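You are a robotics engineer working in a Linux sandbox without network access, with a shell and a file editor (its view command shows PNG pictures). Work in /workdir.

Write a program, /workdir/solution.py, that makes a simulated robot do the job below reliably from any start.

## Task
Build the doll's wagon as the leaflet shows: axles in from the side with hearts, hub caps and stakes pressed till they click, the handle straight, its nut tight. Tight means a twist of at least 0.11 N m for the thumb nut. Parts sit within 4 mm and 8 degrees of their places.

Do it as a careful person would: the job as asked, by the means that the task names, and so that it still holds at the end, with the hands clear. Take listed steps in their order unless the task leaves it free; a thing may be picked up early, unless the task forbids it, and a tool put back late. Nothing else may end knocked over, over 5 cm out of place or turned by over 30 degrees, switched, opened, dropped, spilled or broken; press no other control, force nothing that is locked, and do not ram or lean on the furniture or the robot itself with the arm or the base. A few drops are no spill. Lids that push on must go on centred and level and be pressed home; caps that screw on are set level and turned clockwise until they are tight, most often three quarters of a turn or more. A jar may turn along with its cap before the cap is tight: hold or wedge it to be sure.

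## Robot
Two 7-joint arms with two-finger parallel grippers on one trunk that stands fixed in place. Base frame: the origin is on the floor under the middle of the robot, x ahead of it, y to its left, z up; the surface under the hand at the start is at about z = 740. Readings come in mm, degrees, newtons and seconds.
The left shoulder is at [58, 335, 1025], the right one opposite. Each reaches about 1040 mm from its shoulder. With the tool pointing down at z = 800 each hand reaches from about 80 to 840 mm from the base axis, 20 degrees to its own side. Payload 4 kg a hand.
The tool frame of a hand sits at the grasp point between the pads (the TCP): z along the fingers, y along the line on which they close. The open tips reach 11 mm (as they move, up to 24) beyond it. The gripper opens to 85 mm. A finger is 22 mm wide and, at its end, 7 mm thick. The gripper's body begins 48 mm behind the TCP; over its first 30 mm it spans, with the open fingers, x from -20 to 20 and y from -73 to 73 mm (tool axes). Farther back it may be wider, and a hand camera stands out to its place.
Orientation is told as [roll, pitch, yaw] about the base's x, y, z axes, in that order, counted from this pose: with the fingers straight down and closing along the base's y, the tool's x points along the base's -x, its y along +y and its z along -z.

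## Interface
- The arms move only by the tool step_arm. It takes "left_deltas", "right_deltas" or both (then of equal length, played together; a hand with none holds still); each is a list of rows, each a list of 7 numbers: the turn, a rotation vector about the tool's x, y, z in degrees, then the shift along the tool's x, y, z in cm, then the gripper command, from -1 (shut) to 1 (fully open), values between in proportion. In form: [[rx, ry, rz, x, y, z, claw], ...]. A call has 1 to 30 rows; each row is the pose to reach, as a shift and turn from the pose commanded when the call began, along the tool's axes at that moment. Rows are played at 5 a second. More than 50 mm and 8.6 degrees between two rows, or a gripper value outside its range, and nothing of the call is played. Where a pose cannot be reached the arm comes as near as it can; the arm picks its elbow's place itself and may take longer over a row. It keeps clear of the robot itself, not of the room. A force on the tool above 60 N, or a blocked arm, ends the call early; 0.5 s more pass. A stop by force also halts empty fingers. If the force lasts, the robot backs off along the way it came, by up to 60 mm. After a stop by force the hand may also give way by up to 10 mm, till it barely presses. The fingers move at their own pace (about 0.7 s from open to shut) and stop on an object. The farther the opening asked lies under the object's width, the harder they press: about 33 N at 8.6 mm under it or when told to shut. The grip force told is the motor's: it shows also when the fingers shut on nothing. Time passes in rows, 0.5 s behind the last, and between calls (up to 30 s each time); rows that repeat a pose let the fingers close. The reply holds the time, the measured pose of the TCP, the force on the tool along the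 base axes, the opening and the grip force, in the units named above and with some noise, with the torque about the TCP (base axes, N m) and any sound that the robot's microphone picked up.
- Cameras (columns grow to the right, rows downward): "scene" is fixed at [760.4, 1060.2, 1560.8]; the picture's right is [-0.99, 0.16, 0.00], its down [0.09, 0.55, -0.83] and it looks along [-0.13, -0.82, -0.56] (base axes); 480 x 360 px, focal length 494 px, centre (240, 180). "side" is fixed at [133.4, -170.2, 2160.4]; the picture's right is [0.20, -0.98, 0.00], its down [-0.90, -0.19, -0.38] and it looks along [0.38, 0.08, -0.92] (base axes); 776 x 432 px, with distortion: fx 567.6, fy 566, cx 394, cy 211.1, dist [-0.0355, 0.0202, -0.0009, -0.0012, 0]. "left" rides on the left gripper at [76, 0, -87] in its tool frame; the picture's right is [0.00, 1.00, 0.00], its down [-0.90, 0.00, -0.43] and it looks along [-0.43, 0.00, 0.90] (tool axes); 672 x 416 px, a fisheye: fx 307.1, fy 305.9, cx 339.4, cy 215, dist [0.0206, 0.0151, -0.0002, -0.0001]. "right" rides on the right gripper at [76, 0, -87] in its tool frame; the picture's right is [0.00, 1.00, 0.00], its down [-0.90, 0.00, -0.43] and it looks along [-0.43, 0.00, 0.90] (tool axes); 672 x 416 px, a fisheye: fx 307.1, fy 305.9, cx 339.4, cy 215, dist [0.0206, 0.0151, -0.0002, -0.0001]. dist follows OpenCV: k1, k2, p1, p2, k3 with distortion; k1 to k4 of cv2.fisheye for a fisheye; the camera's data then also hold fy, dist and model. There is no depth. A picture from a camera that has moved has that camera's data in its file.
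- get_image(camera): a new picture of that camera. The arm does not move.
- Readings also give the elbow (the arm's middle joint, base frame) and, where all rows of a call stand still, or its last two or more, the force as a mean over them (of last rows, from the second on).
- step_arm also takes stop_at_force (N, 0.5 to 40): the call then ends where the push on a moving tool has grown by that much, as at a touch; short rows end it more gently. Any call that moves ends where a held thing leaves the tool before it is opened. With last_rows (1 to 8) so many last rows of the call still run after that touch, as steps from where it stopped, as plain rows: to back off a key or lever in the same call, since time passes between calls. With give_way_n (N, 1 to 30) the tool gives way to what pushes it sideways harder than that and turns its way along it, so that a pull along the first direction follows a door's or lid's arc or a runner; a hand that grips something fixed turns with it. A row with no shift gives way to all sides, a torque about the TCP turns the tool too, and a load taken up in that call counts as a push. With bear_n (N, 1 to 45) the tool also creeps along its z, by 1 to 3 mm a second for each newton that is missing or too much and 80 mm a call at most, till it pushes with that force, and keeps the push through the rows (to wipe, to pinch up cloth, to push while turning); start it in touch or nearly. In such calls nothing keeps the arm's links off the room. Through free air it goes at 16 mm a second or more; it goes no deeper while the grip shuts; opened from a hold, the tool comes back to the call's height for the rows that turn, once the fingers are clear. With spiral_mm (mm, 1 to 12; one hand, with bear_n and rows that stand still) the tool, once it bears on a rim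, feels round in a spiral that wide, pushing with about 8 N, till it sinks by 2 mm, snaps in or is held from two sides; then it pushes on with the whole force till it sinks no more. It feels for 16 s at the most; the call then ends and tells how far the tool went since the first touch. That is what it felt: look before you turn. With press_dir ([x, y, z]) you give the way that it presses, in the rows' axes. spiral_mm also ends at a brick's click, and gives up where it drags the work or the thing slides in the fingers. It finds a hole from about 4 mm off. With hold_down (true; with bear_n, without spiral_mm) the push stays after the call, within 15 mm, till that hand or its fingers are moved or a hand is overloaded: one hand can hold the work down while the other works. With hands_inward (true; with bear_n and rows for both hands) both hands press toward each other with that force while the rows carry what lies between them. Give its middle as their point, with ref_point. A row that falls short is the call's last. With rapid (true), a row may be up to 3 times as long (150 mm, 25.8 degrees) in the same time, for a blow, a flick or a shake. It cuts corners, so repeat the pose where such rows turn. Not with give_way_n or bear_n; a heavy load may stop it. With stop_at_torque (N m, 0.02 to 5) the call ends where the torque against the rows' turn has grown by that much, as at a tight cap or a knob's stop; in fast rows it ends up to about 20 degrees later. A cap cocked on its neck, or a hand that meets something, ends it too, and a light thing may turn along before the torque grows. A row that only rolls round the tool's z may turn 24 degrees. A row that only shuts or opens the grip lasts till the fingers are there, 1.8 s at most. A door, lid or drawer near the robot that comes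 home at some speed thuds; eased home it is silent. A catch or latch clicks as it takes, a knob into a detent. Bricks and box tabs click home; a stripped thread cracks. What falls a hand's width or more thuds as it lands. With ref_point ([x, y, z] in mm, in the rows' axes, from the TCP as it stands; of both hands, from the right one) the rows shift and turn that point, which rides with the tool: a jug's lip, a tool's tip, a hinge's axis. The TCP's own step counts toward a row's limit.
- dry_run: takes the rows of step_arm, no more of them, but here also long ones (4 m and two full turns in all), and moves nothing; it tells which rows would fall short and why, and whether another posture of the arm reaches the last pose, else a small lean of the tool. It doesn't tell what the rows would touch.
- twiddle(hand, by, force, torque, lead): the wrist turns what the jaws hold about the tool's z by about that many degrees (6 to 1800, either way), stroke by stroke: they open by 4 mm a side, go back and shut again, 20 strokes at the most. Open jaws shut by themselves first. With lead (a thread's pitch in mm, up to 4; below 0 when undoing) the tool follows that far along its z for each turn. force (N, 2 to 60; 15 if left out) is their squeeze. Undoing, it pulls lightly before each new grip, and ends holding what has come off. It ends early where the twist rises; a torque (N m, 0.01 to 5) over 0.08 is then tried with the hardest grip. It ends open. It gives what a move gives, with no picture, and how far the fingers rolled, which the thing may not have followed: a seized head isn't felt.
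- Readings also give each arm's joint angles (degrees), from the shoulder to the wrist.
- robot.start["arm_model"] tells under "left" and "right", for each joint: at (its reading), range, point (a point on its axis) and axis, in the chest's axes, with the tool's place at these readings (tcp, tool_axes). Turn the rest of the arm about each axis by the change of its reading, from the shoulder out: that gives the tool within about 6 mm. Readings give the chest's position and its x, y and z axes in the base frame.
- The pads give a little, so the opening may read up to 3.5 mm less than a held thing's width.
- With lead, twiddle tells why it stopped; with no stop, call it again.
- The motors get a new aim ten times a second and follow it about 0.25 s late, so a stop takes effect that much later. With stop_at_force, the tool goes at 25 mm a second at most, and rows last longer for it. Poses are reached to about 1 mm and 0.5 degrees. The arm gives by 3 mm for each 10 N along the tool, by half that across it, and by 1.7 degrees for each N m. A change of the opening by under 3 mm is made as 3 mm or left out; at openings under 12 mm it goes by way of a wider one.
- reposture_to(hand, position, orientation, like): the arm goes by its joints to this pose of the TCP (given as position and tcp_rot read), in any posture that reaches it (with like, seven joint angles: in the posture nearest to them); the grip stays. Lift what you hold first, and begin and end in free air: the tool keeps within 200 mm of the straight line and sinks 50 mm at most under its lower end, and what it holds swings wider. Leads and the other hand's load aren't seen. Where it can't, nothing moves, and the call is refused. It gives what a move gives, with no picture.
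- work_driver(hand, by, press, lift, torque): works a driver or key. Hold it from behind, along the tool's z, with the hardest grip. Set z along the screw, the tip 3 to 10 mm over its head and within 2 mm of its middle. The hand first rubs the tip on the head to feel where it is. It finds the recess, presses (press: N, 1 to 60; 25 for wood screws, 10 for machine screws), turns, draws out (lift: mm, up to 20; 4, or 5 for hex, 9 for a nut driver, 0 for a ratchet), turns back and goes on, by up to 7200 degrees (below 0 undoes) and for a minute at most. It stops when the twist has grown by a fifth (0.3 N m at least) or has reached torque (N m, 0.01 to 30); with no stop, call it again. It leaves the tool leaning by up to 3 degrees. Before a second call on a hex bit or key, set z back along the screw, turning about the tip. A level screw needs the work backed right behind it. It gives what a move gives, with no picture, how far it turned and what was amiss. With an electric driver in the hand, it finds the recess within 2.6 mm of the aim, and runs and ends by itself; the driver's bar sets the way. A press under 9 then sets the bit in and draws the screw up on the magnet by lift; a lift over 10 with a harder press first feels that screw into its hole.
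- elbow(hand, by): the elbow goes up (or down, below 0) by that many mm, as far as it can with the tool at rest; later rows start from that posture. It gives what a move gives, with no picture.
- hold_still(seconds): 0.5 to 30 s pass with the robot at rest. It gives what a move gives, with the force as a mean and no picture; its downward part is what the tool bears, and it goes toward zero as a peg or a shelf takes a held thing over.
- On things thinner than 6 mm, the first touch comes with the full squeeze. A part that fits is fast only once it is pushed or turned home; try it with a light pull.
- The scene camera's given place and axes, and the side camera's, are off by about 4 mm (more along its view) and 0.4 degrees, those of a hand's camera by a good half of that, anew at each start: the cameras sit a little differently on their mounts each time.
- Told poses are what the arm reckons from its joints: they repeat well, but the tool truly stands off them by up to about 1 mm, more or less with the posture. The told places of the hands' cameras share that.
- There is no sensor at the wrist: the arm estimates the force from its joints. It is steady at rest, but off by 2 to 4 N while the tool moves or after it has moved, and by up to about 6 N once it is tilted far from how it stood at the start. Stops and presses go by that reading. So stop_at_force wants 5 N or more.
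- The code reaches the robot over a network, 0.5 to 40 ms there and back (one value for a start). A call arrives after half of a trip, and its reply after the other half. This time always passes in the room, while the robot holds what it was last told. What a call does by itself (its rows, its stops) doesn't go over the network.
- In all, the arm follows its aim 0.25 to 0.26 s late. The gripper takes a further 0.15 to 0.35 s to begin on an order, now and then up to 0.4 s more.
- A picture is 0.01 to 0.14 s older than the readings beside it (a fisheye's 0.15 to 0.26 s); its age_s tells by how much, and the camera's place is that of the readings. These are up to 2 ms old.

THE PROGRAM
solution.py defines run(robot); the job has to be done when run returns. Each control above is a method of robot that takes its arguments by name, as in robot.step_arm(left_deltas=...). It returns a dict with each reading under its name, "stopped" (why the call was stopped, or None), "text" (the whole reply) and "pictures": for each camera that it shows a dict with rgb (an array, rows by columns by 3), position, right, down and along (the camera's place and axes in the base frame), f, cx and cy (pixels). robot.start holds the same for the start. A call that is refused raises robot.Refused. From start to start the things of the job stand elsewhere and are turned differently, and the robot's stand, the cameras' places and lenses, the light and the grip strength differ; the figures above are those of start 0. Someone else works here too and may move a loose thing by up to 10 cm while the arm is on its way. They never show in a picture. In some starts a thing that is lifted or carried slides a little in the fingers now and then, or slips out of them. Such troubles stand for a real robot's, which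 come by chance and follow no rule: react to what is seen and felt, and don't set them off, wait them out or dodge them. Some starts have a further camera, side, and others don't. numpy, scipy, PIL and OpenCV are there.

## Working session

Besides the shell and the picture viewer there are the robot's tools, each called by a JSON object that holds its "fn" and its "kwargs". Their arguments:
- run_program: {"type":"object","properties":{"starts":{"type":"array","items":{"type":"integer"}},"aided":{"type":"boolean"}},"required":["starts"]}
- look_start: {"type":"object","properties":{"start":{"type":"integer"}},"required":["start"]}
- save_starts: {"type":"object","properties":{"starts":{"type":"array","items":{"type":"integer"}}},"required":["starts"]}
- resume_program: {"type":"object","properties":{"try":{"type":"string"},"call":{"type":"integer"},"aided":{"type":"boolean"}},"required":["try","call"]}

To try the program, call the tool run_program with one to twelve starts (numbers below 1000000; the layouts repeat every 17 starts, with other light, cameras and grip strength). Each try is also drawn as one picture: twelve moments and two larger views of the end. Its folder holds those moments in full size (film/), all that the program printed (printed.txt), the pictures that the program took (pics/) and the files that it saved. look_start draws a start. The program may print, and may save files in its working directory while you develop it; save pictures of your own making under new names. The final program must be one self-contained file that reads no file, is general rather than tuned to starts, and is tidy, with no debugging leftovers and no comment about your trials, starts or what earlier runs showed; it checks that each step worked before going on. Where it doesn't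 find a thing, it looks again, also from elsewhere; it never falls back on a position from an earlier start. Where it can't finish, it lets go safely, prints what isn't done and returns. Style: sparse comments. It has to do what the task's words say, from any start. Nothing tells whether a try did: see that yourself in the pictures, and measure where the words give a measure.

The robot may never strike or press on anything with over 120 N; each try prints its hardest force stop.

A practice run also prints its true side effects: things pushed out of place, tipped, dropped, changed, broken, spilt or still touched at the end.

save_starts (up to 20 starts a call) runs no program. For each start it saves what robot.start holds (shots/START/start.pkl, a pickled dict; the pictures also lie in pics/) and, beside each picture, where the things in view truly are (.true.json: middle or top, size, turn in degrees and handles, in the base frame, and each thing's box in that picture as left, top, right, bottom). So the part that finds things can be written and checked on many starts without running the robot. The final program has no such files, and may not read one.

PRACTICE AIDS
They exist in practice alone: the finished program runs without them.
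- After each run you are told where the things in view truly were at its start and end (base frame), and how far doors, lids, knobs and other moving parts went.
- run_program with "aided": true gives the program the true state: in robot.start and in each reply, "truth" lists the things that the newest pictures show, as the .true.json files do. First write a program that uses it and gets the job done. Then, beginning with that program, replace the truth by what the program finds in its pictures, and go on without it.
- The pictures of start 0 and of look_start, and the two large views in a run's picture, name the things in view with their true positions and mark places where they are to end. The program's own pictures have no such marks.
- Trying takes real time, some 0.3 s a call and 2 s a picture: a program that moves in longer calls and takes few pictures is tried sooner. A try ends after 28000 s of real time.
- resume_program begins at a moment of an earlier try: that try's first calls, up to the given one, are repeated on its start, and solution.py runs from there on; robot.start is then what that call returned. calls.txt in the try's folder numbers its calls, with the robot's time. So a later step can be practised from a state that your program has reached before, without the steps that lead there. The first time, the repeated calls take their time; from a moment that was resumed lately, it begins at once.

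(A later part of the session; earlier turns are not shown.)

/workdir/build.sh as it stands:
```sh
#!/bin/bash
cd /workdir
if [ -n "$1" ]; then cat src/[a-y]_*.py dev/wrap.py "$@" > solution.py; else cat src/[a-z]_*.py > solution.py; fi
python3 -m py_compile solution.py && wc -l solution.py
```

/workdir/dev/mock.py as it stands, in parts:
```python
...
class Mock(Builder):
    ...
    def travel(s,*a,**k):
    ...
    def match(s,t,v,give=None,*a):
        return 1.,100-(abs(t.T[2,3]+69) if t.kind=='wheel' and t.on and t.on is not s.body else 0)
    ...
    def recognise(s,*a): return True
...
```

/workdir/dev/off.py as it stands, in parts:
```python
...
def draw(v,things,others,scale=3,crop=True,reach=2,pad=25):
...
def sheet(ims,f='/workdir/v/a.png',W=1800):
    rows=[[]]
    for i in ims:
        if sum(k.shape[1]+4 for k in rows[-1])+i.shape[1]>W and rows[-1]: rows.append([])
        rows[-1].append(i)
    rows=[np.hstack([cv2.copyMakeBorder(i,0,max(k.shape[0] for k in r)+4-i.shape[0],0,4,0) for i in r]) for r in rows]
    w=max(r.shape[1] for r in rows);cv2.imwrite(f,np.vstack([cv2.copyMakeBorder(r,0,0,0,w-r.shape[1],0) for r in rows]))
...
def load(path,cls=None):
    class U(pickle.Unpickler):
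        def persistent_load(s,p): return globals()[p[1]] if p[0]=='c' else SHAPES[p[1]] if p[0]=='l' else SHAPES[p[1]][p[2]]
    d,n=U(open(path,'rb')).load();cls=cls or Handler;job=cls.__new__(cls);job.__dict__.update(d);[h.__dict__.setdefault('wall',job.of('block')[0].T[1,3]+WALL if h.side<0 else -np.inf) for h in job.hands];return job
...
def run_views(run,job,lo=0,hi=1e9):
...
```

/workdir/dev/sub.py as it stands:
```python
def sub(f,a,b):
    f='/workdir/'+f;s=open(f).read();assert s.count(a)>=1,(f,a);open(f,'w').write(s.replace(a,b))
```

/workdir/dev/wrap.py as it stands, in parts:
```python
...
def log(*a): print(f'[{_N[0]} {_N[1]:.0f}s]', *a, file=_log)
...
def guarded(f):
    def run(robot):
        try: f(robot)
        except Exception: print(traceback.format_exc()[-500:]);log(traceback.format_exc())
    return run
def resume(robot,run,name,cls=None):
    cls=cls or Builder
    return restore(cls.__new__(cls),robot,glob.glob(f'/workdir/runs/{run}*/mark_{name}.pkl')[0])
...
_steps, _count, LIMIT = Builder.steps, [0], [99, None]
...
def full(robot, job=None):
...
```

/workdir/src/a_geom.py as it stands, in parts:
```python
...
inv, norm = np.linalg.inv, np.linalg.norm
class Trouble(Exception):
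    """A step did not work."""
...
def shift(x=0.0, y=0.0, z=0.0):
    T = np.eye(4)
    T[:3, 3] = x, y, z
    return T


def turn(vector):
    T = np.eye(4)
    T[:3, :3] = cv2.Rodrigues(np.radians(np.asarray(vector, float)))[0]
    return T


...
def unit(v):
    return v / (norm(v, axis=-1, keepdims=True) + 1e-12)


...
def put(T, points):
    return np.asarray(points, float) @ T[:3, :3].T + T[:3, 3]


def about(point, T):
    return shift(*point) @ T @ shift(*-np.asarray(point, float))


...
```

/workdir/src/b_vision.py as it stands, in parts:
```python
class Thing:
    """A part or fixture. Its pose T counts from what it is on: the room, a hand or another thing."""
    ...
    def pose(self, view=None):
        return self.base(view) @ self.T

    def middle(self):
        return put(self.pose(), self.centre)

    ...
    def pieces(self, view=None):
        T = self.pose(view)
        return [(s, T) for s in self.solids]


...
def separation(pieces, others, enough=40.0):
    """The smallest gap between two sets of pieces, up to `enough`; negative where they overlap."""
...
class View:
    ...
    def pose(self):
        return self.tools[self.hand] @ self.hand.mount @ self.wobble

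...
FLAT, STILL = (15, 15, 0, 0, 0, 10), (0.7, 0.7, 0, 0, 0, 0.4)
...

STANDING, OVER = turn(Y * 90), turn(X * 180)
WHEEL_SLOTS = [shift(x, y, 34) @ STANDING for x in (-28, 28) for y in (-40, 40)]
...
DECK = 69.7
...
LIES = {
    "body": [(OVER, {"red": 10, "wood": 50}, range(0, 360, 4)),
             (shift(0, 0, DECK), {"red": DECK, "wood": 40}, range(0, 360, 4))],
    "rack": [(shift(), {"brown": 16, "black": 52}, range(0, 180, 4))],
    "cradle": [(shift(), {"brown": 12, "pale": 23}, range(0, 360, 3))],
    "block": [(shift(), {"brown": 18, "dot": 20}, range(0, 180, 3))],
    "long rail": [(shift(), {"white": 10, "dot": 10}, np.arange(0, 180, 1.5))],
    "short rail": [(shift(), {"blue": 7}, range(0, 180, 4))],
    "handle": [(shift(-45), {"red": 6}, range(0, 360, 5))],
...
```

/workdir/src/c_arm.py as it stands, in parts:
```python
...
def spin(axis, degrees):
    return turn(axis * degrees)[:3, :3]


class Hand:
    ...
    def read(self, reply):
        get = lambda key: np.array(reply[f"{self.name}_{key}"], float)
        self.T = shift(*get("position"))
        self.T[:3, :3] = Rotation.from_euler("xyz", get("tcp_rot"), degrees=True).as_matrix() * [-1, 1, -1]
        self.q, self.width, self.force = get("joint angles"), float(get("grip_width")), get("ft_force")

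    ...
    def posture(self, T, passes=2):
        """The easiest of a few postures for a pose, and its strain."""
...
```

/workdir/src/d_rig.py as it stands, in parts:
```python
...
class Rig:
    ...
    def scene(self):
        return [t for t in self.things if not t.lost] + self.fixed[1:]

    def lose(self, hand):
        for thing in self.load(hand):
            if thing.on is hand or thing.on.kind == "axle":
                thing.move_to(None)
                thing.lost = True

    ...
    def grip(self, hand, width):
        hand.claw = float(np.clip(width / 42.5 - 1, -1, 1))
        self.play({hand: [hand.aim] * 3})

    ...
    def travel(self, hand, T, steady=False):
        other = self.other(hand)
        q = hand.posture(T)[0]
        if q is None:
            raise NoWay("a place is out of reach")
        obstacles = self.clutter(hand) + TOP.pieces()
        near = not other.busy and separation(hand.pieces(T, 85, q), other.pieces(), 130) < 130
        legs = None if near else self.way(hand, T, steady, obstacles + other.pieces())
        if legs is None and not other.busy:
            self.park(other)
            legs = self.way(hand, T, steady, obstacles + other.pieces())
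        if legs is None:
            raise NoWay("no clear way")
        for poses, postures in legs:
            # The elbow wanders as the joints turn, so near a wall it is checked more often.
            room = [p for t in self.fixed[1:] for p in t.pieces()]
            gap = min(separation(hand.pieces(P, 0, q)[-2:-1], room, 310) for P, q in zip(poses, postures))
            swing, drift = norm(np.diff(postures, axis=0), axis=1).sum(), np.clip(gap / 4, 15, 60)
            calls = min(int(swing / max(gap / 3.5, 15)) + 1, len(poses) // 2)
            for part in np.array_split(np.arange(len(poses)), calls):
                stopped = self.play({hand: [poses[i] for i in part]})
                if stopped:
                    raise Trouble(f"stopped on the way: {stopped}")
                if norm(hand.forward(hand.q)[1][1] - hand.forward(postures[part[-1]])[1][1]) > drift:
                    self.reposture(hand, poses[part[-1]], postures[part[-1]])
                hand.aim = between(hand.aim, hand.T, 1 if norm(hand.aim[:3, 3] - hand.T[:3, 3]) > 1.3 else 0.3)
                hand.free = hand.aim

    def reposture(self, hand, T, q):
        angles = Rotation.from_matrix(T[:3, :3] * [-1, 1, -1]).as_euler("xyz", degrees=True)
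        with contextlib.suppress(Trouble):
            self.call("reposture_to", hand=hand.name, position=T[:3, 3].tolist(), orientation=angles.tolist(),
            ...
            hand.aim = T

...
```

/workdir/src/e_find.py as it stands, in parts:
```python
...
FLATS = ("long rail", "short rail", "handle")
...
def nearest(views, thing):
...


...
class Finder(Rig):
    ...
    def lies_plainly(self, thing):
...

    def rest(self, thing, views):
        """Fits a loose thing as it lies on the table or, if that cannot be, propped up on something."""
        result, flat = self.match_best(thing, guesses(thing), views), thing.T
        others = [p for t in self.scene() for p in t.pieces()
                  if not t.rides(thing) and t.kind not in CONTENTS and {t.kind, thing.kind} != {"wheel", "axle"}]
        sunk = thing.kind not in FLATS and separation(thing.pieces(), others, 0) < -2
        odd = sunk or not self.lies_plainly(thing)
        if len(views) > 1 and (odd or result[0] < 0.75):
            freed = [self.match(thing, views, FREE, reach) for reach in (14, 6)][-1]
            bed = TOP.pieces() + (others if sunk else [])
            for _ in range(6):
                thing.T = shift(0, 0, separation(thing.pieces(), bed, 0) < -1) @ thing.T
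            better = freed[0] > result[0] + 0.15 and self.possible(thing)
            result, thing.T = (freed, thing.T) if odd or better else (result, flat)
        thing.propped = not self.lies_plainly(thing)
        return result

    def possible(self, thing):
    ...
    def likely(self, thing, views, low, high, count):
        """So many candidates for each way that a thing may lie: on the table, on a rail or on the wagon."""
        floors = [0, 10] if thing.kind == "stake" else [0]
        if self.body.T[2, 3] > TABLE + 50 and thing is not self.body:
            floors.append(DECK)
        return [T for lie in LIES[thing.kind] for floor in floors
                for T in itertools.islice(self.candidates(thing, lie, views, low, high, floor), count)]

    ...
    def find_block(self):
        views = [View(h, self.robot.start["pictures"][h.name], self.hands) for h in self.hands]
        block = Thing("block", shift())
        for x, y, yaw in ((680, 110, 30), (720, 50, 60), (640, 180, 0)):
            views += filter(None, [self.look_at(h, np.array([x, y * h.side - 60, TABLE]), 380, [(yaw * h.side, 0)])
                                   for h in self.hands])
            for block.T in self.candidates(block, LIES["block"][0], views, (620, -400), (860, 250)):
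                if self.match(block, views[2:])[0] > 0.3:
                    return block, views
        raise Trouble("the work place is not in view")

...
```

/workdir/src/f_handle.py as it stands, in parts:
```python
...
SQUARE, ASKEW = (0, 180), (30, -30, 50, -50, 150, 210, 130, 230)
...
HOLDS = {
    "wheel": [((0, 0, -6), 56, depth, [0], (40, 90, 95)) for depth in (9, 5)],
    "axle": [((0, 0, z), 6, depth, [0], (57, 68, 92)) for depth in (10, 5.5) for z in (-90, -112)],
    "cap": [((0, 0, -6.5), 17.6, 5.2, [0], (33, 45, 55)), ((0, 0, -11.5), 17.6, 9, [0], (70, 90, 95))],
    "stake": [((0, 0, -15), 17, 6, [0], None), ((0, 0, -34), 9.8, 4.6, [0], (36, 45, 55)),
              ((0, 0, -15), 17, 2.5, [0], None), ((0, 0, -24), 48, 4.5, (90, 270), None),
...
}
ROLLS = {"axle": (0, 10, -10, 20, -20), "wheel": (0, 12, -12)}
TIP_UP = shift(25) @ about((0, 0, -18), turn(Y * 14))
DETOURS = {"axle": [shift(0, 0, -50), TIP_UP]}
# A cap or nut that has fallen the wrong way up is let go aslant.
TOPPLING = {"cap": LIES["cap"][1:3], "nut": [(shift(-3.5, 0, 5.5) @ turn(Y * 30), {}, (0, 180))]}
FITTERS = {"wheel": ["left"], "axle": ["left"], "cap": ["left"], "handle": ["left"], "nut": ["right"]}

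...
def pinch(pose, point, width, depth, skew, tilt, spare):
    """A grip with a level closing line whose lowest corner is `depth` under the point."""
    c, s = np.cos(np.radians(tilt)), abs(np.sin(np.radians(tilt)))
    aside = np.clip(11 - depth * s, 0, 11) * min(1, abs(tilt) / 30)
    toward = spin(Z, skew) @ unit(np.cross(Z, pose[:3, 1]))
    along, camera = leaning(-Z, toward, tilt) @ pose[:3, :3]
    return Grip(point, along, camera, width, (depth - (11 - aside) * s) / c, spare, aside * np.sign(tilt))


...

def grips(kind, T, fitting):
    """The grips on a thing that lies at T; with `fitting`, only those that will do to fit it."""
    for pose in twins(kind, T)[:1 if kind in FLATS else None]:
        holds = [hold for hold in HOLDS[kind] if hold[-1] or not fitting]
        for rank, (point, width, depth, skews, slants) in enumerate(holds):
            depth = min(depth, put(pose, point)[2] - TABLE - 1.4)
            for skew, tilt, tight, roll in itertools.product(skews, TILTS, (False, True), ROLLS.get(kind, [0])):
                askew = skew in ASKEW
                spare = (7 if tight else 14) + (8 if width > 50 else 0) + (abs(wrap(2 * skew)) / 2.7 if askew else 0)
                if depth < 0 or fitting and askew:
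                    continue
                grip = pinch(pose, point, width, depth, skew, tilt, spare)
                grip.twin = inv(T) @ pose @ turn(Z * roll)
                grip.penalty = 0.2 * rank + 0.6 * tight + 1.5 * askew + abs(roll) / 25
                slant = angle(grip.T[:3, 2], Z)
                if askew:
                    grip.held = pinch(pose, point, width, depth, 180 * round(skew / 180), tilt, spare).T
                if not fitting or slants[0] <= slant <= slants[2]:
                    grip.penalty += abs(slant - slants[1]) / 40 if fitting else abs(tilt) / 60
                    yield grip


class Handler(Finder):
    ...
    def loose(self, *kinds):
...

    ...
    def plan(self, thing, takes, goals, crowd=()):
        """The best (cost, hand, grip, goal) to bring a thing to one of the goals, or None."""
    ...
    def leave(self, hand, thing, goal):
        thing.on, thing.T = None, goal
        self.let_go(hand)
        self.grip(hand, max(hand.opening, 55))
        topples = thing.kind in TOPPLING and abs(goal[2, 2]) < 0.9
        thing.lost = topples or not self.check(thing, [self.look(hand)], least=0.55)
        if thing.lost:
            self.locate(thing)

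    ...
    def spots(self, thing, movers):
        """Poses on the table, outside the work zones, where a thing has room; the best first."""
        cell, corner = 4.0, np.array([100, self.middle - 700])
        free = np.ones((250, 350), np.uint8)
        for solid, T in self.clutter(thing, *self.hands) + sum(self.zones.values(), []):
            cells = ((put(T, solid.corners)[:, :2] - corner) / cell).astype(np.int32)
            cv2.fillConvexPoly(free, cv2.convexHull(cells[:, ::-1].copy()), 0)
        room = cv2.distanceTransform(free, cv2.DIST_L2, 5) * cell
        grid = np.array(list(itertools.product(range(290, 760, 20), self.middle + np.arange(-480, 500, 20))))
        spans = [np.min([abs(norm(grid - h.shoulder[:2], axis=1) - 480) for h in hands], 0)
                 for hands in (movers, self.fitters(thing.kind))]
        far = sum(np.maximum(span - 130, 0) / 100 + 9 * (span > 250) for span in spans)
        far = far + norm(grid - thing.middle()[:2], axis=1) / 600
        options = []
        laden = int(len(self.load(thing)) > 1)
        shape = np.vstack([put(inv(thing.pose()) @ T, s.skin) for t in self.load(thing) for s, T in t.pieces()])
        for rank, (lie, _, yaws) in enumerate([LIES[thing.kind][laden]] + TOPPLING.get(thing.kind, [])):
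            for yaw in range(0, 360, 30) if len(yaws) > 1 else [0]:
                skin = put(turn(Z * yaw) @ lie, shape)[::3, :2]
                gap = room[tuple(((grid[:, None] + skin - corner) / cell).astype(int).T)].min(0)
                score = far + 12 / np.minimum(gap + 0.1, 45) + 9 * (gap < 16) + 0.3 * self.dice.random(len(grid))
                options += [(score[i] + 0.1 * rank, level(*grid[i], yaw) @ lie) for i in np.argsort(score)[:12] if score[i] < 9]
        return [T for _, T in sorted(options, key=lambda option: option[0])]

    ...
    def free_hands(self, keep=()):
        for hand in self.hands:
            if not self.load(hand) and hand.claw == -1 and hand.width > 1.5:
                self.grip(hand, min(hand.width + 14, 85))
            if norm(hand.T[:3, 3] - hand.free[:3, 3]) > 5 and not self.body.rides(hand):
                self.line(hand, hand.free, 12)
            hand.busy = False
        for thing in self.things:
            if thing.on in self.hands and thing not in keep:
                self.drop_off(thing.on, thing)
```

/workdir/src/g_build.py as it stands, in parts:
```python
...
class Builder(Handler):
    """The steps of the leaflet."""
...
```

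```bash
cd /workdir && python3 - <<'E'
exec(open('dev/sub.py').read())
# start: elbows
sub('src/d_rig.py','''            # The elbow wanders as the joints turn, so near a wall it is checked more often.
            room = [p for t in self.fixed[1:] for p in t.pieces()]
            gap = min(separation(hand.pieces(P, 0, q)[-2:-1], room, 310) for P, q in zip(poses, postures))
''','''            # The elbow wanders as the joints turn, so where a wall is or may be near, it is checked more often.
            room = [p for t in self.fixed[1:] for p in t.pieces()]
            gap = min(separation(hand.pieces(P, 0, q)[-2:-1], room, 310 if room else 80) for P, q in zip(poses, postures))
''')
sub('src/e_find.py','''        block = Thing("block", shift())
''','''        for hand in self.hands:
            self.reposture(hand, hand.T, hand.posture(hand.T)[0])
        block = Thing("block", shift())
''')
# rails on edge
sub('src/b_vision.py','''STANDING, OVER = turn(Y * 90), turn(X * 180)''','''STANDING, OVER, ON_EDGE = turn(Y * 90), turn(X * 180), shift(0, 5, 11) @ turn(X * 90)''')
sub('src/b_vision.py','''    "long rail": [(shift(), {"white": 10, "dot": 10}, np.arange(0, 180, 1.5))],
    "short rail": [(shift(), {"blue": 7}, range(0, 180, 4))],''','''    "long rail": [(shift(), {"white": 10, "dot": 10}, np.arange(0, 180, 1.5)),
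                  (ON_EDGE, {"white": 17}, np.arange(0, 180, 1.5))],
    "short rail": [(shift(), {"blue": 7}, range(0, 180, 4)), (ON_EDGE, {"blue": 15}, range(0, 180, 4))],''')
sub('src/e_find.py','''        thing.propped = not self.lies_plainly(thing)
        return result
''','''        if thing.kind in FLATS and thing.T[2, 2] < 0:
            thing.T = thing.T @ about(thing.centre, OVER)
        thing.propped = not self.lies_plainly(thing)
        return result
''')
sub('src/e_find.py','''            floors.append(DECK)
''','''            floors += [DECK] + [DECK + 18, DECK + 36] * (thing.kind in FLATS)
''')
sub('src/f_handle.py','''ROLLS = {''','''EDGE_HOLDS = [((x, y, 5), 10, 2, SQUARE, None) for x in (0, 25, -25) for y in (5, -5)]
ROLLS = {''')
sub('src/f_handle.py','''# A cap or nut that has fallen the wrong way up is let go aslant.
TOPPLING = {"cap": LIES["cap"][1:3], "nut": [(shift(-3.5, 0, 5.5) @ turn(Y * 30), {}, (0, 180))]}
''','''# What has fallen the wrong way up is let go aslant, so that it topples.
ASLANT = {"cap": LIES["cap"][2][0], "nut": shift(-3.5, 0, 5.5) @ turn(Y * 30),
          **dict.fromkeys(FLATS[:2], shift(0, 3, 8.5) @ turn(X * 50))}
''')
sub('src/f_handle.py','''    toward = spin(Z, skew) @ unit(np.cross(Z, pose[:3, 1]))
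''','''    toward = spin(Z, skew) @ unit(np.cross(Z, pose[:3, 1 if abs(pose[2, 1]) < 0.7 else 2]))
''')
sub('src/f_handle.py','''def grips(kind, T, fitting):''','''def awry(kind, T):
    return T[2, 2] > 0.8 if kind == "cap" else kind in ASLANT and abs(T[2, 2]) < 0.7


def grips(kind, T, fitting):''')
sub('src/f_handle.py','''        holds = [hold for hold in HOLDS[kind] if hold[-1] or not fitting]
''','''        holds = [hold for hold in (HOLDS[kind] if abs(pose[2, 1]) < 0.7 else EDGE_HOLDS) if hold[-1] or not fitting]
''')
sub('src/f_handle.py','''        topples = thing.kind in TOPPLING and''','''        topples = thing.kind in ASLANT and''')
sub('src/f_handle.py','''        for rank, (lie, _, yaws) in enumerate([LIES[thing.kind][laden]] + TOPPLING.get(thing.kind, [])):
            for yaw in range(0, 360, 30) if len(yaws) > 1 else [0]:
''','''        lies = [(lie, len(yaws) > 1) for lie, _, yaws in LIES[thing.kind][laden:2 if thing.kind == "cap" else laden + 1]]
        for rank, (lie, turns) in enumerate([(ASLANT[thing.kind], True)] if awry(thing.kind, thing.pose()) else lies):
            for yaw in range(0, 360, 30) if turns else [0]:
''')
E
sed -n 1,60p dev/off.py | cut -c1-220; H=14 W=170 ./tr 055_start2043 $(./lg 055_start2043 'STEP left rail' | head -1 | sed 's/^\[\([0-9]*\).*/\1/') 9999
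```

```text
import sys,pickle,json,glob,time,os,warnings
src=''.join(open(f).read() for f in sorted(glob.glob('/workdir/src/[a-y]_*.py')))
exec(compile(src,'lib','exec'))
np.set_printoptions(precision=2,suppress=True,linewidth=170)
class Rob: pass
def hands_of(start):
    r=Rob();r.start=pickle.load(open(f'/workdir/shots/{start}/start.pkl','rb'));return {n:Hand(r.start,n) for n in('left','right')},r
def old_views(run,start):
    H,r=hands_of(start);V=[]
    for n in H: V.append(View(H[n],r.start['pictures'][n],H.values()));V[-1].tag='start'
    for l in pickle.load(open(f'/workdir/runs/{run}/log.pkl','rb')):
        for h in H.values():
            if h.name+'_position' in l['o']: h.read(l['o'])
        v=View(H[l['hand']],l['pic'],H.values());v.tag=l['tag'];V.append(v)
    return H,V
def truth(start):
    T={}
    for f in glob.glob(f'/workdir/shots/{start}/pics/*.true.json'):
        for t in json.load(open(f))['things']: T[t['name'],tuple(t['centre'])]=t
    return list(T.values())
def draw(v,things,others,scale=3,crop=True,reach=2,pad=25):
    im=cv2.resize(np.clip(v.rgb[...,::-1]*190,0,255).astype(np.uint8),None,fx=scale,fy=scale,interpolation=cv2.INTER_CUBIC);U=[]
    for t in things:
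        P,out,tg,found,idx=v.edges(t,others,reach)
        uv=v.project(put(t.pose(v),P));U.append(uv)
        for u,n,g,f in zip(uv,out,tg,found):
            e=g-u@n;c=(0,255,0) if f and abs(e)<1.3 else (255,0,255)
            cv2.circle(im,tuple(((u+.5)*scale*16-8).astype(int)),16,c,-1,cv2.LINE_AA,4)
    U=np.vstack(U)
    if crop and len(U):
        a=np.maximum(U.min(0)-pad,0).astype(int)*scale;b=(U.max(0)+pad).astype(int)*scale;im=im[a[1]:b[1],a[0]:b[0]]
    return im[::-1,::-1].copy()
def sheet(ims,f='/workdir/v/a.png',W=1800):
    rows=[[]]
    for i in ims:
        if sum(k.shape[1]+4 for k in rows[-1])+i.shape[1]>W and rows[-1]: rows.append([])
        rows[-1].append(i)
    rows=[np.hstack([cv2.copyMakeBorder(i,0,max(k.shape[0] for k in r)+4-i.shape[0],0,4,0) for i in r]) for r in rows]
    w=max(r.shape[1] for r in rows);cv2.imwrite(f,np.vstack([cv2.copyMakeBorder(r,0,0,0,w-r.shape[1],0) for r in rows]))
def pic_views(run,start):
    H,r=hands_of(start);V=[]
    for f in sorted(glob.glob(f'/workdir/runs/{run}/pics/*_left.json')+glob.glob(f'/workdir/runs/{run}/pics/*_right.json')):
        p=json.load(open(f));p['rgb']=cv2.imread(f[:-4]+'png')[...,::-1];h=H[f[:-5].split('_')[-1]]
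        h.T=frame(p['position'],p['along'],p['right'])@inv(MOUNT);h.q=None;V.append(View(h,p,[h]))
    return H,V
def load(path,cls=None):
    class U(pickle.Unpickler):
        def persistent_load(s,p): return globals()[p[1]] if p[0]=='c' else SHAPES[p[1]] if p[0]=='l' else SHAPES[p[1]][p[2]]
    d,n=U(open(path,'rb')).load();cls=cls or Handler;job=cls.__new__(cls);job.__dict__.update(d);[h.__dict__.setdefault('wall',job.of('block')[0].T[1,3]+WALL if h.side<0 else -np.inf) for h in job.hands];return job
def why(job,h,t,G,poses):
  for g in G:
    for P in poses:
      for T in (P@g.T,P@g.T@HOVER):
        q,s=h.posture(T);pc=h.pieces(T,g.opening,q)
        gaps={o.kind+str(i):round(separation(pc,o.pieces(),12),1) for i,o in enumerate(job.things+job.fixed+[TOP])}
        print(T[:3,3],None if q is None else q.round(),round(s,2),{k:float(v) for k,v in gaps.items() if v<12})
def run_views(run,job,lo=0,hi=1e9):
    d=glob.glob(f'/workdir/runs/{run}*')[0];f=open(d+'/views.pkl','rb');V=[]
    import hashlib
    pics={}
1017 fit#118 sits long rail on body q=0.98 ok moved [ 0.2 -0.3 -0.7] [ 0.3 0.4 -0.3] 
1017 STEP left rail
1023 fit#119 see_body body on - q=0.86 ok moved [ 0.5 -0.7 0. ] [ 0. 0. -0.2] 
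1023 > take right long rail [ 529.6 -427.5 745. ] slant 180 at [-0. 0. 25.9] open 36 pen 0.0
1032 fit#121 reach long rail on - q=1.00 ok moved [-0.4 0. -0. ] [-0. -0. -0.5] 
1037 > present right long rail [ 529.8 -427.9 805.8]
1041 step_ r 8 [ 467.5 -126.4 958.6] w 0.0 F [0.8 1.9 2.3] {'heard': 'thud', ' row 5 the held thing left the tool; the commanded pose is now the measured one
1041 TROUBLE something slipped from the right hand travel:838 play:741
1041 > tidy_up
1048 fit#122 see_body body on - q=0.81 ok moved [-0.3 0. 0. ] [-0. 0. 0.] 
1048 > locate long rail [ 467.6 -126. 938.1]
1067 fit#124 recognise long rail FAIL moved [0. 0. 0.] at [ 467.6 -126. 938.1] 
1107 fit#125 recognise long rail FAIL moved [0. 0. 0.] at [ 467.6 -126. 938.1] 
1117 fit#126 recognise long rail FAIL moved [0. 0. 0.] at [ 467.6 -126. 938.1] 
```

```bash
cd /workdir && sed -n 60,73p dev/off.py | cut -c1-200; cat > /tmp/t.py <<'E'
exec(open('/workdir/dev/off.py').read())
job=load('runs/055_start2043/mark_1017.pkl',Builder)
r=job.loose('long rail')[0]; r.T=shift(467.6,-126,938)
r.lost=True
for lo,hi in((1049,1067),(1068,1107)):
    V=run_views('055_start2043',job,lo,hi);t0=time.time()
    r.T=shift(467.6,-126,938)
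    ok=job.recognise(r,V,np.array([467.6,-126,750]),170)
    print(len(V),ok,r.middle(),r.T[:3,:3].round(2),r.propped,job.match(r,nearest(V,r),STILL),time.time()-t0)
    if lo==1049: sheet([draw(v,[r],job.scene(),2) for v in V],'/workdir/v/a.png')
E
python3 /tmp/t.py
```

```text
    pics={}
    for p in glob.glob(d+'/pics/*_left.png')+glob.glob(d+'/pics/*_right.png'):
        n=int(os.path.basename(p).split('_')[0])
        if lo-3<=n<=hi*1.2: im=np.ascontiguousarray(cv2.imread(p)[...,::-1]);pics[hashlib.md5(im.tobytes()).hexdigest()]=im
    while True:
        try: r=pickle.load(f)
        except EOFError: break
        if lo<=r['n']<=hi and ('jpg' in r or r['md5'] in pics):
            for h in job.hands: h.T,h.q,h.width,h.mount,h.tint=r['hands'][h.name]
            v=View(getattr(job,r['hand']),dict(r['pic'],rgb=cv2.imdecode(r['jpg'],1) if 'jpg' in r else pics[r['md5']]),job.hands);v.n=r['n'];V.append(v)
    return V
def last(run,n):
    m=max(int(os.path.basename(f)[5:-4]) for f in glob.glob(f'/workdir/runs/{run}/mark_[0-9]*.pkl') if int(os.path.basename(f)[5:-4])<=n)
    return load(f'/workdir/runs/{run}/mark_{m}.pkl',Builder)
2 True [ 481.84 -122.05  821.41] [[ 0.2  -0.    0.98]
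 [ 0.98  0.   -0.2 ]
 [-0.    1.    0.  ]] True (np.float64(0.972), np.float64(238.09999999999997)) 3.0964205265045166
8 True [ 480.02 -128.92  821.47] [[ 0.2  -0.   -0.98]
 [ 0.98 -0.    0.2 ]
 [-0.   -1.    0.  ]] True (np.float64(0.8589743589743589), np.float64(296.5)) 5.445767641067505
```

```bash
cd /workdir && cat > dev/drops.py <<'E'
def dropper(plan, seed):
    rng = np.random.default_rng(seed); _present = Builder.present
    def present(self, hand, thing, place):
        if plan.get(thing.kind, 0) > 0:
            for _ in range(30):
                off = np.r_[rng.uniform(-90, 110), rng.uniform(-70, 70), rng.uniform(30, 90)]
                T = shift(*put(self.body.pose(), off) - put(self.body.pose() @ place, thing.centre) * [1, 1, 0] + Z * (50 - put(self.body.pose() @ place, thing.centre)[2])) @ self.body.pose() @ place
                T = about(put(T, thing.centre), turn(Z * rng.uniform(-50, 50))) @ T @ inv(thing.T)
                try: self.travel(hand, T)
                except NoWay: continue
                plan[thing.kind] -= 1; log('INJ drop', thing.kind, off)
                self.grip(hand, 60); self.lose(hand); self.troubles = 0
                raise Trouble('injected drop')
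        return _present(self, hand, thing, place)
    Builder.present = present
E
cat > dev/y5.py <<'E'
LIMIT[:] = 5, None
dropper({'long rail': 3, 'short rail': 3, 'handle': 2, 'nut': 2}, 1)
def go(robot):
    job=resume(robot,'055_start2043','1017'); full(robot,job)
run = guarded(go)
E
./build.sh dev/drops.py dev/y5.py
```

```text
2290 solution.py
```

{"fn": "resume_program", "kwargs": {"try": "055_start2043", "call": 1017}}

```text
start 2043: the program ran to its end; ended at 3847 s after 1320 calls; force stops 0; side effects: none; picture: runs/056_start2043/film.png
truly, at the start (base frame, mm): doll wagon body middle [605.0, 49.0, 768.0], turned 90.0 degrees; wagon axle middle [700.0, 371.0, 761.0], turned -175.0 degrees; wagon wheel middle [501.0, 398.0, 774.0], turned -103.0 degrees; wagon wheel middle [484.0, 320.0, 774.0], turned -103.0 degrees; wagon axle middle [744.0, 375.0, 761.0], turned -175.0 degrees; wagon wheel middle [556.0, 386.0, 774.0], turned -103.0 degrees; wagon wheel middle [538.0, 308.0, 774.0], turned -103.0 degrees; long side rail middle [540.0, -224.0, 745.0], turned 8.0 degrees; short end rail middle [651.0, -372.0, 745.0], turned -147.0 degrees; long side rail middle [554.0, -300.0, 745.0], turned 178.0 degrees; short end rail middle [706.0, -192.0, 745.0], turned 61.0 degrees; wagon handle middle [416.0, 49.0, 744.0], turned 28.0 degrees; hub cap middle [689.0, 163.0, 746.0], turned -18.0 degrees; hub cap middle [506.0, 198.0, 746.0], turned -82.0 degrees; corner stake middle [691.0, 228.0, 748.0], turned -6.0 degrees; corner stake middle [438.0, 179.0, 748.0], turned 131.0 degrees
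truly, at the end (base frame, mm): doll wagon body middle [522.0, -127.0, 772.0], turned 76.0 degrees; wagon axle middle [531.0, -98.0, 774.0], turned 85.0 degrees; wagon wheel middle [559.0, -237.0, 768.0], turned 77.0 degrees; wagon wheel middle [434.0, -209.0, 768.0], turned -103.0 degrees; wagon axle middle [498.0, -223.0, 767.0], turned -103.0 degrees; wagon wheel middle [589.0, -114.0, 768.0], turned 76.0 degrees; wagon wheel middle [468.0, -83.0, 782.0], turned -102.0 degrees; long side rail middle [444.0, -149.0, 806.0], turned -83.0 degrees; short end rail middle [535.0, -72.0, 817.0], turned -13.0 degrees; long side rail middle [556.0, -167.0, 820.0], turned 76.0 degrees; short end rail middle [495.0, -240.0, 841.0], turned -14.0 degrees; wagon handle middle [556.0, 16.0, 757.0], turned 77.0 degrees; hub cap middle [421.0, -206.0, 767.0], turned 77.0 degrees; hub cap middle [455.0, -79.0, 783.0], turned -66.0 degrees; corner stake middle [494.0, -64.0, 810.0], turned -29.0 degrees; corner stake middle [453.0, -232.0, 828.0], turned 46.0 degrees
left rail: injected drop
left rail: injected drop
left rail: injected drop
rear rail: injected drop
rear rail: injected drop
rear rail: injected drop
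handle: injected drop
handle: injected drop
thumb nut: the wagon is not where it was
thumb nut: the body is nowhere to be seen
thumb nut: the body is nowhere to be seen
thumb nut: the body is nowhere to be seen
thumb nut: the body is nowhere to be seen
halt troubles 3847
```

```bash
cd /workdir && H=120 W=150 SKIP='doubt.*ok|see_body.*ok|> present|> tidy|TROUBLE inj|in_hand|reach .* ok' ./tr 056_start2043 1017 1900 | cut -c1-135
```

```text
1017 STEP left rail
1023 fit#119 see_body body on - q=0.86 ok moved [ 0.5 -0.6 -0. ] [ 0. 0. -0.2] 
1023 > take right long rail [ 529.6 -427.5 745. ] slant 180 at [-0. 0. 25.9] open 36 pen 0.0
1032 fit#120 doubt body q=0.65 ok moved [ 0.3 -0. -0. ] [0. 0. 0.1] 
1032 fit#121 reach long rail on - q=1.00 ok moved [-0.6 -0.1 -0. ] [-0. -0. -0.5] 
1043 INJ drop long rail [12.4 63.1 38.6]
1044 TROUBLE injected drop fit_rail:1931 present:2283
1044 > tidy_up
1053 fit#122 see_body body on - q=0.88 ok moved [-0.2 -0.2 0. ] [ 0. -0. -0.1] 
1053 > locate long rail [ 444.5 -112.9 898.1]
1071 fit#123 doubt body q=0.90 ok moved [0. 0.1 0. ] [-0. 0. 0.2] 
1071 fit#124 recognise long rail ok moved [-133.3 -23.3 -153.1] at [ 311.2 -136.2 745. ] 
1086 fit#125 recognise long rail ok moved [-0.2 -0.5 -0. ] at [ 311. -136.7 745. ] 
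1086 STEP left rail
1092 fit#126 see_body body on - q=0.91 ok moved [-0.1 0.3 0. ] [0. 0. 0.1] 
1092 > take left long rail [ 311. -136.7 745. ] slant 180 at [ 0. 0. 25.9] open 36 pen 0.0
1102 fit#127 doubt body q=0.74 ok moved [-0.6 0.3 -0. ] [-0. -0. 0.3] 
1102 fit#128 reach long rail on - q=1.00 ok moved [ 0.1 0.5 -0. ] [ 0. -0. 0.2] 
1111 INJ drop long rail [-27.6 -10.7 79.7]
1112 TROUBLE injected drop fit_rail:1931 present:2283
1112 > tidy_up
1118 fit#129 see_body body on - q=0.79 ok moved [ 0.4 -0.5 -0. ] [ 0. 0. -0.2] 
1118 > locate long rail [ 509.5 -165.7 939.5]
1136 fit#130 doubt body q=0.82 ok moved [0. 0.2 0. ] [0. 0. 0.1] 
1136 fit#131 recognise long rail ok propped moved [ -4.2 1.3 -124.9] at [ 505.4 -164.4 814.6] 
1136 STEP left rail
1136 > take right long rail [ 505.4 -164.4 814.6] slant 150 at [-52.4 0.5 28.2] open 36 pen 1.5
1141 fit#132 doubt body q=0.90 ok moved [0.1 0.2 0. ] [0. 0. 0.2] 
1141 fit#133 reach long rail on - q=0.89 ok moved [0.5 0.1 0. ] [ 0. -0. 0.] 
1146 > set_down right long rail [ 505.7 -164.5 874.4]
1157 fit#134 leave long rail on - q=1.00 ok moved [0. 0.5 0. ] [-0. 0. -0.2] 
1162 fit#135 see_body body on - q=0.85 ok moved [ 0.2 0.1 -0. ] [0. 0. 0.2] 
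1162 > take left long rail [ 330. -147.7 745. ] slant 180 at [25. 0. 25.9] open 36 pen 0.2
1169 fit#136 doubt body q=0.68 ok moved [-1.2 0.7 -0. ] [ 0. -0. -0.] 
1169 fit#137 reach long rail on - q=1.00 ok moved [-0.4 0.1 -0. ] [-0. 0. 0.] 
1176 INJ drop long rail [ 19.9 -66.1 75.2]
1177 TROUBLE injected drop fit_rail:1931 present:2283
1177 > tidy_up
1183 fit#138 see_body body on - q=0.88 ok moved [-0.2 0.3 0. ] [0. 0. 0.] 
1183 > locate long rail [ 573.5 -129.7 935.5]
1200 fit#139 doubt body q=0.81 ok moved [ 0.1 0.1 -0. ] [0. 0. 0.1] 
1200 fit#140 doubt short rail q=1.00 ok moved [ 0.1 -0.3 0. ] [ 0. -0. -0.] 
1200 fit#141 recognise long rail ok moved [ 62. -5.8 -190.5] at [ 635.5 -135.5 745. ] 
1213 fit#142 recognise long rail ok moved [ 0.1 0.5 -0. ] at [ 635.6 -135. 745. ] 
1213 STEP left rail
1213 > take right long rail [ 635.6 -135. 745. ] slant 165 at [-0.9 0. 28. ] open 36 pen 0.2
1223 fit#143 doubt body q=0.39 ok moved [0.6 0.3 0. ] [-0. 0. -0.1] 
1223 fit#144 reach long rail on - q=1.00 ok moved [ 0.1 -0.1 -0. ] [-0. -0. -0.] 
1228 > set_down right long rail [ 635.6 -135.2 805.7]
1242 fit#145 leave long rail on - q=1.00 ok moved [ 0.2 -0.1 -0. ] [ 0. -0. 0.1] 
1248 fit#146 see_body body on - q=0.85 ok moved [ 0. -0.3 0. ] [ 0. 0. -0.1] 
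1248 > take right long rail [ 650.2 -188.3 745. ] slant 180 at [25. -0. 25.9] open 36 pen 0.2
1257 fit#147 doubt body q=0.71 ok moved [0.1 0.4 0. ] [-0. -0. 0.4] 
1257 fit#148 reach long rail on - q=1.00 ok moved [-0.1 -0.1 -0. ] [-0. 0. 0.] 
1262 > present right long rail [ 650.4 -188.5 805.7]
1283 fit#149 doubt body q=0.91 ok moved [-0.3 0.5 -0. ] [-0. -0. 0.1] 
1283 fit#150 in_hand long rail 2 snug final [ 0.1 -0.1 -0.1] q=0.81/0.82 gain 2 snug [ 0. -0.1 0.2] slid [ 0. -0.1 0.5] 0.0 was now 
1283 > insert right long rail [ 462.9 -129. 874.8]
1293 fit#151 sits long rail on body q=0.90 ok moved [ 0.5 -0.1 0.5] [-0.4 0. -0.1] 
1293 STEP rear rail
1299 fit#152 see_body body on - q=0.91 ok moved [ 0.3 -0.4 -0. ] [ 0. 0. -0.1] 
1299 > take right short rail [ 705.9 -192.9 745. ] slant 180 at [-0. -0. 25.9] open 36 pen 0.0
1308 fit#153 doubt body q=0.57 ok moved [ 0.5 -0.2 -0. ] [0. 0. 0.2] 
1308 fit#154 reach short rail on - q=0.97 ok moved [ 0.3 -0. -0. ] [-0. 0. -0.] 
1318 INJ drop short rail [-24.1 40.4 48.2]
1319 TROUBLE injected drop fit_rail:1931 present:2283
1319 > tidy_up
1324 fit#155 see_body body on - q=0.84 ok moved [ 0.1 -0.3 -0. ] [0. 0. 0.] 
1324 > locate short rail [ 460.6 -153.9 907.8]
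1343 fit#156 doubt body q=0.88 ok moved [-0.2 0.2 0. ] [-0. -0. 0.] 
1343 fit#157 recognise short rail ok propped moved [ -0.2 -0.1 -71.1] at [ 460.4 -154. 836.7] 
1343 STEP rear rail
1349 fit#158 see_body body on - q=0.85 ok moved [-0.3 0.4 -0. ] [ 0. 0. -0.] 
1349 > take right short rail [ 650.3 -372.4 745. ] slant 180 at [-0. -0. 25.9] open 36 pen 0.0
1361 fit#159 doubt body q=0.72 ok moved [0.6 0.2 0. ] [-0. 0. 0.] 
1361 fit#160 reach short rail on - q=0.99 ok moved [ 0.6 -0.6 -0. ] [-0. -0. -0.] 
1372 INJ drop short rail [-63.2 -13.6 42.2]
1373 TROUBLE injected drop fit_rail:1931 present:2283
1373 > tidy_up
1376 fit#161 see_body body on - q=0.74 ok moved [ 0.3 -0.3 -0. ] [0. 0. 0.1] 
1376 > locate short rail [ 506.3 -201. 901.5]
1395 fit#162 doubt body q=0.76 ok moved [ 0.2 0.4 -0. ] [-0. 0. 0.] 
1395 fit#163 doubt short rail q=0.96 ok moved [ 0.4 0.5 -0. ] [0. 0. 0.] 
1395 fit#164 recognise short rail ok propped moved [ 4.2 -1.5 -65.2] at [ 510.5 -202.5 836.2] 
1395 STEP rear rail
1400 fit#165 see_body body on - q=0.83 ok moved [ 0.1 0.2 -0. ] [ 0. 0. -0.] 
1400 > take left short rail [ 460.4 -154. 836.7] slant 177 at [34.9 1. 25.9] open 36 pen 0.4
1408 fit#166 doubt body q=0.94 ok moved [-0.4 0.5 -0. ] [ 0. -0. 0.2] 
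1408 fit#167 reach short rail on - q=0.91 ok moved [-0.2 0.8 0. ] [-0. -0. 0.1] 
1413 > set_down left short rail [ 460. -153. 897.7]
1424 fit#168 leave short rail on - q=0.99 ok moved [ 0.3 0.3 -0. ] [ 0. -0. 0.3] 
1424 > take left short rail [ 330.3 -107.9 745. ] slant 180 at [-0. 0. 25.9] open 36 pen 0.0
1428 fit#169 doubt body q=0.64 ok moved [0. 0. 0.] [0. 0. 0.1] 
1428 fit#170 reach short rail on - q=0.95 ok moved [ 0.1 -0.1 -0. ] [-0. -0. 0.1] 
1433 > set_down left short rail [ 330.7 -107.9 805.2]
1441 fit#171 leave short rail on - q=0.96 ok moved [-0.3 -0.1 -0. ] [-0. -0. 0.2] 
1441 > take left short rail [329.7 -88.3 745. ] slant 180 at [ 0. 0. 25.9] open 36 pen 0.0
1448 fit#172 doubt body q=0.65 ok moved [-0.6 0.6 -0. ] [-0. -0. 0.] 
1448 fit#173 reach short rail on - q=0.95 ok moved [-0.2 0. -0. ] [-0. -0. -0.] 
1453 > set_down left short rail [329.3 -87.1 805.3]
1464 fit#174 leave short rail on - q=0.96 ok moved [-0.1 -0. -0. ] [-0. -0. 0.1] 
1464 > take right short rail [ 510.5 -202.5 836.2] slant 165 at [-1. 1.1 27.9] open 36 pen 0.2
1478 fit#175 doubt body q=0.90 ok moved [-0.3 0.3 0. ] [-0. 0. -0.] 
1478 fit#176 reach short rail on - q=0.99 ok moved [-0.3 0.1 -0. ] [ 0. 0. -0.1] 
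1483 > set_down right short rail [ 510.5 -202.9 895.8]
1494 fit#177 leave short rail on - q=1.00 ok moved [-0.5 -0.6 -0. ] [ 0. -0. -0.2] 
1494 > take right short rail [ 649.5 -248.7 745. ] slant 180 at [ 0. -0. 25.9] open 36 pen 0.0
1499 fit#178 doubt body q=0.82 ok moved [0.3 0.5 0. ] [-0. 0. 0.1] 
1499 fit#179 reach short rail on - q=0.94 ok moved [ 0.2 0.4 -0. ] [-0. -0. 0.1] 
1508 INJ drop short rail [ 60.1 -30.7 59.1]
1509 TROUBLE injected drop fit_rail:1931 present:2283
1509 > tidy_up
1513 fit#180 see_body body on - q=0.72 ok moved [-0.4 0.1 -0. ] [-0. 0. 0.1] 
1513 > locate short rail [545.3 -83.7 918.7]
1530 fit#181 doubt body q=0.81 ok moved [0. 0.5 0. ] [-0. 0. 0.] 
1530 fit#182 recognise short rail ok propped moved [-15.6 1.9 -87.5] at [529.8 -81.8 831.2] 
1530 STEP rear rail
1536 fit#183 see_body body on - q=0.86 ok moved [ 0.1 -0.3 -0. ] [-0. 0. -0.1] 
1536 > take right short rail [349.9 -88.2 745. ] slant 165 at [ 0.9 -0. 28. ] open 36 pen 0.4
1543 fit#184 doubt body q=0.72 ok moved [0.1 0.1 0. ] [-0. 0. 0.1] 
```

View /workdir/runs/056_start2043/film.png

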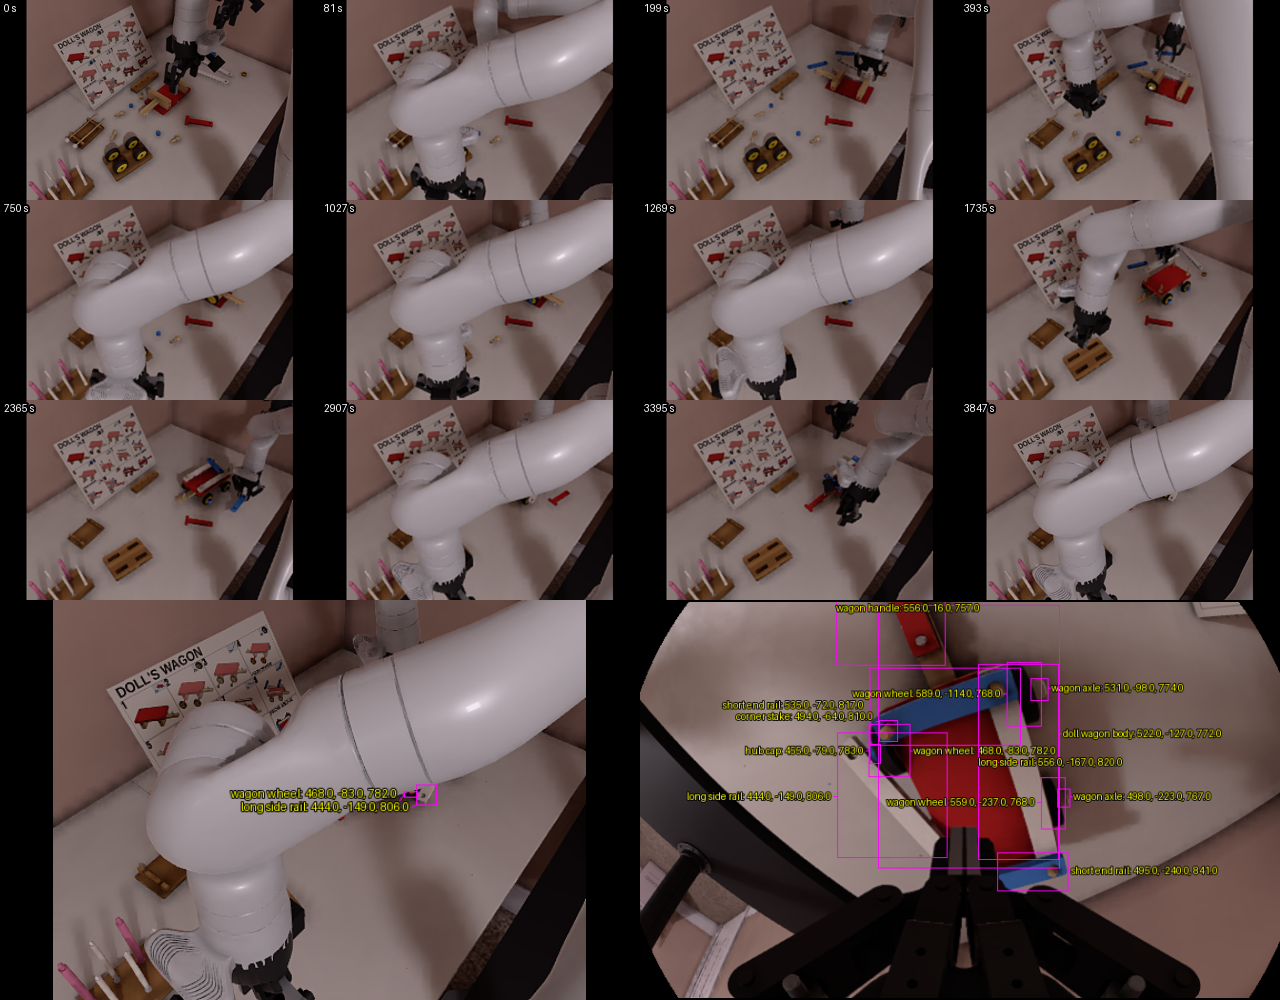

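```bash
cd /workdir && ./lg 056_start2043 'STEP (handle|thumb)|TROUBLE' 100 | tail -12; n=$(./lg 056_start2043 'STEP handle' | head -1 | sed 's/^\[\([0-9]*\).*/\1/'); H=48 W=150 SKIP='doubt.*ok|> tidy|TROUBLE inj' ./tr 056_start2043 $n 9999
```

```text
[1509 2519s] TROUBLE injected drop ['build:2085', '_att:2249', 'attempt:2100', 'fit_rail:1931', 'pre
[1622 2701s] STEP handle
[1647 2747s] TROUBLE injected drop ['build:2085', '_att:2249', 'attempt:2100', 'fit_handle:1938', 'p
[1685 2808s] STEP handle
[1709 2850s] TROUBLE injected drop ['build:2085', '_att:2249', 'attempt:2100', 'fit_handle:1938', 'p
[1747 2902s] STEP handle
[1806 3020s] STEP thumb nut
[1813 3032s] TROUBLE the wagon is not where it was ['_att:2249', 'attempt:2100', 'fit_nut:1980', 'se
[1947 3243s] TROUBLE the body is nowhere to be seen ['_tidied:2245', 'g:2229', 'tidy_up:2079', 'g:22
[2077 3443s] TROUBLE the body is nowhere to be seen ['_tidied:2245', 'g:2229', 'tidy_up:2079', 'g:22
[2209 3647s] TROUBLE the body is nowhere to be seen ['_tidied:2245', 'g:2229', 'tidy_up:2079', 'g:22
[2337 3847s] TROUBLE the body is nowhere to be seen ['_tidied:2245', 'g:2229', 'tidy_up:2079', 'g:22
1622 fit#197 sits short rail on body q=0.88 ok moved [ 0.3 0.9 -3.7] [-6.4 -0.4 0.3] 
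1622 STEP handle
1631 fit#198 see_body body on - q=0.67 ok moved [ 0.3 -0.5 0. ] [-0. 0. -0.3] 
1631 > take left handle [416.8 48.9 744.5] slant 165 at [ 3. 0. 28.] open 36 pen 0.4
1640 fit#199 doubt body q=0.37 FAIL moved [-0.2 0.4 -0. ] [ 0. -0. 0.1] 
1640 fit#200 recognise body FAIL moved [0. 0. 0.] at [ 511.1 -101.8 781.8] 
1640 fit#201 reach handle on - q=0.95 ok moved [-0.4 -0.6 -0. ] [ 0. -0. 0.] 
1646 INJ drop handle [102.3 31.5 62.5]
1647 TROUBLE injected drop fit_handle:1938 present:2283
1647 > tidy_up
1653 fit#202 see_body body on - q=0.64 ok moved [ 0.5 -0.3 0. ] [-0. 0. -0.] 
1653 > locate handle [492.1 -30.8 922.7]
1671 fit#203 doubt body q=0.58 ok moved [-0.5 0.4 0. ] [-0. 0. 0.1] 
1671 fit#204 recognise handle ok moved [ -65.6 125.4 -178.7] at [426.5 94.5 744. ] 
1685 fit#205 recognise handle ok moved [0.1 0.4 0.5] at [426.6 94.9 744.5] 
1685 STEP handle
1693 fit#206 see_body body on - q=0.65 ok moved [-0.2 -0.1 0. ] [-0. 0. 0.1] 
1693 > take left handle [426.6 94.9 744.5] slant 165 at [ 3. -0. 28.] open 36 pen 0.4
1700 fit#207 doubt body q=0.00 ok moved [0. 0. 0.] [-0. -0. 0.] 
1700 fit#208 reach handle on - q=0.92 ok moved [-0.4 -0.2 -0. ] [-0. -0. -0.] 
1708 INJ drop handle [-57.9 65.8 61. ]
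1709 TROUBLE injected drop fit_handle:1938 present:2283
1709 > tidy_up
1715 fit#209 see_body body on - q=0.64 ok moved [-0.1 0.1 0. ] [-0. 0. -0.] 
1715 > locate handle [ 429.1 -182.7 920.4]
1733 fit#210 doubt body q=0.54 ok moved [-0.1 -0.3 0. ] [-0. 0. 0.1] 
1733 fit#211 recognise handle ok moved [ -76.2 -7.8 -175.9] at [ 352.9 -190.5 744.5] 
1747 fit#212 recognise handle ok moved [ 1. 0.1 -0. ] at [ 353.9 -190.4 744.5] 
1747 STEP handle
1753 fit#213 see_body body on - q=0.65 ok moved [-0.2 -0.2 0. ] [-0. 0. -0.1] 
1753 > take left handle [ 353.9 -190.4 744.5] slant 164 at [ 3.3 -0. 28.1] open 36 pen 0.4
1761 fit#214 doubt body q=0.22 FAIL moved [ 0.5 -0.1 0. ] [-0. 0. 0.4] 
1761 fit#215 recognise body FAIL moved [0. 0. 0.] at [ 511.1 -102.3 781.8] 
1761 fit#216 reach handle on - q=0.92 ok moved [ 0.5 -0. -0. ] [ 0. -0. 0.1] 
1766 > present left handle [ 354.2 -190.8 804.5]
1781 fit#217 doubt body q=0.53 ok moved [-0.4 0.4 -0. ] [-0. -0. 0.2] 
1781 fit#218 in_hand handle 2 snug final [ 0.2 0.3 -0.3] q=0.94/0.94 gain 2 snug [ 0.3 0.4 -0.1] slid [0.5 0.6 0.1] -1.4 was now 
1801 step_ l 12 [529.8 6.6 829.2] w 22.1 F [-0.3 -0.3 2. ] f5   row 9 FORCE
1806 STEP thumb nut
1813 fit#219 see_body body on - q=0.47 FAIL moved [ 4.2 -10.3 0. ] [-0. 0. -1.5] 
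1813 fit#220 recognise body FAIL moved [0. 0. 0.] at [ 510.4 -101.6 781.8] 
1813 TROUBLE the wagon is not where it was see_handle:1961 see_body:1623
1813 > tidy_up
1813 > locate body [ 510.4 -101.6 781.8]
1836 fit#221 recognise body FAIL moved [0. 0. 0.] at [ 510.4 -101.6 781.8] 
1874 fit#222 recognise body FAIL moved [0. 0. 0.] at [ 510.4 -101.6 781.8] 
1887 fit#223 recognise body FAIL moved [0. 0. 0.] at [ 510.4 -101.6 781.8] 
1930 fit#224 recognise body FAIL moved [0. 0. 0.] at [ 510.4 -101.6 781.8] 
```

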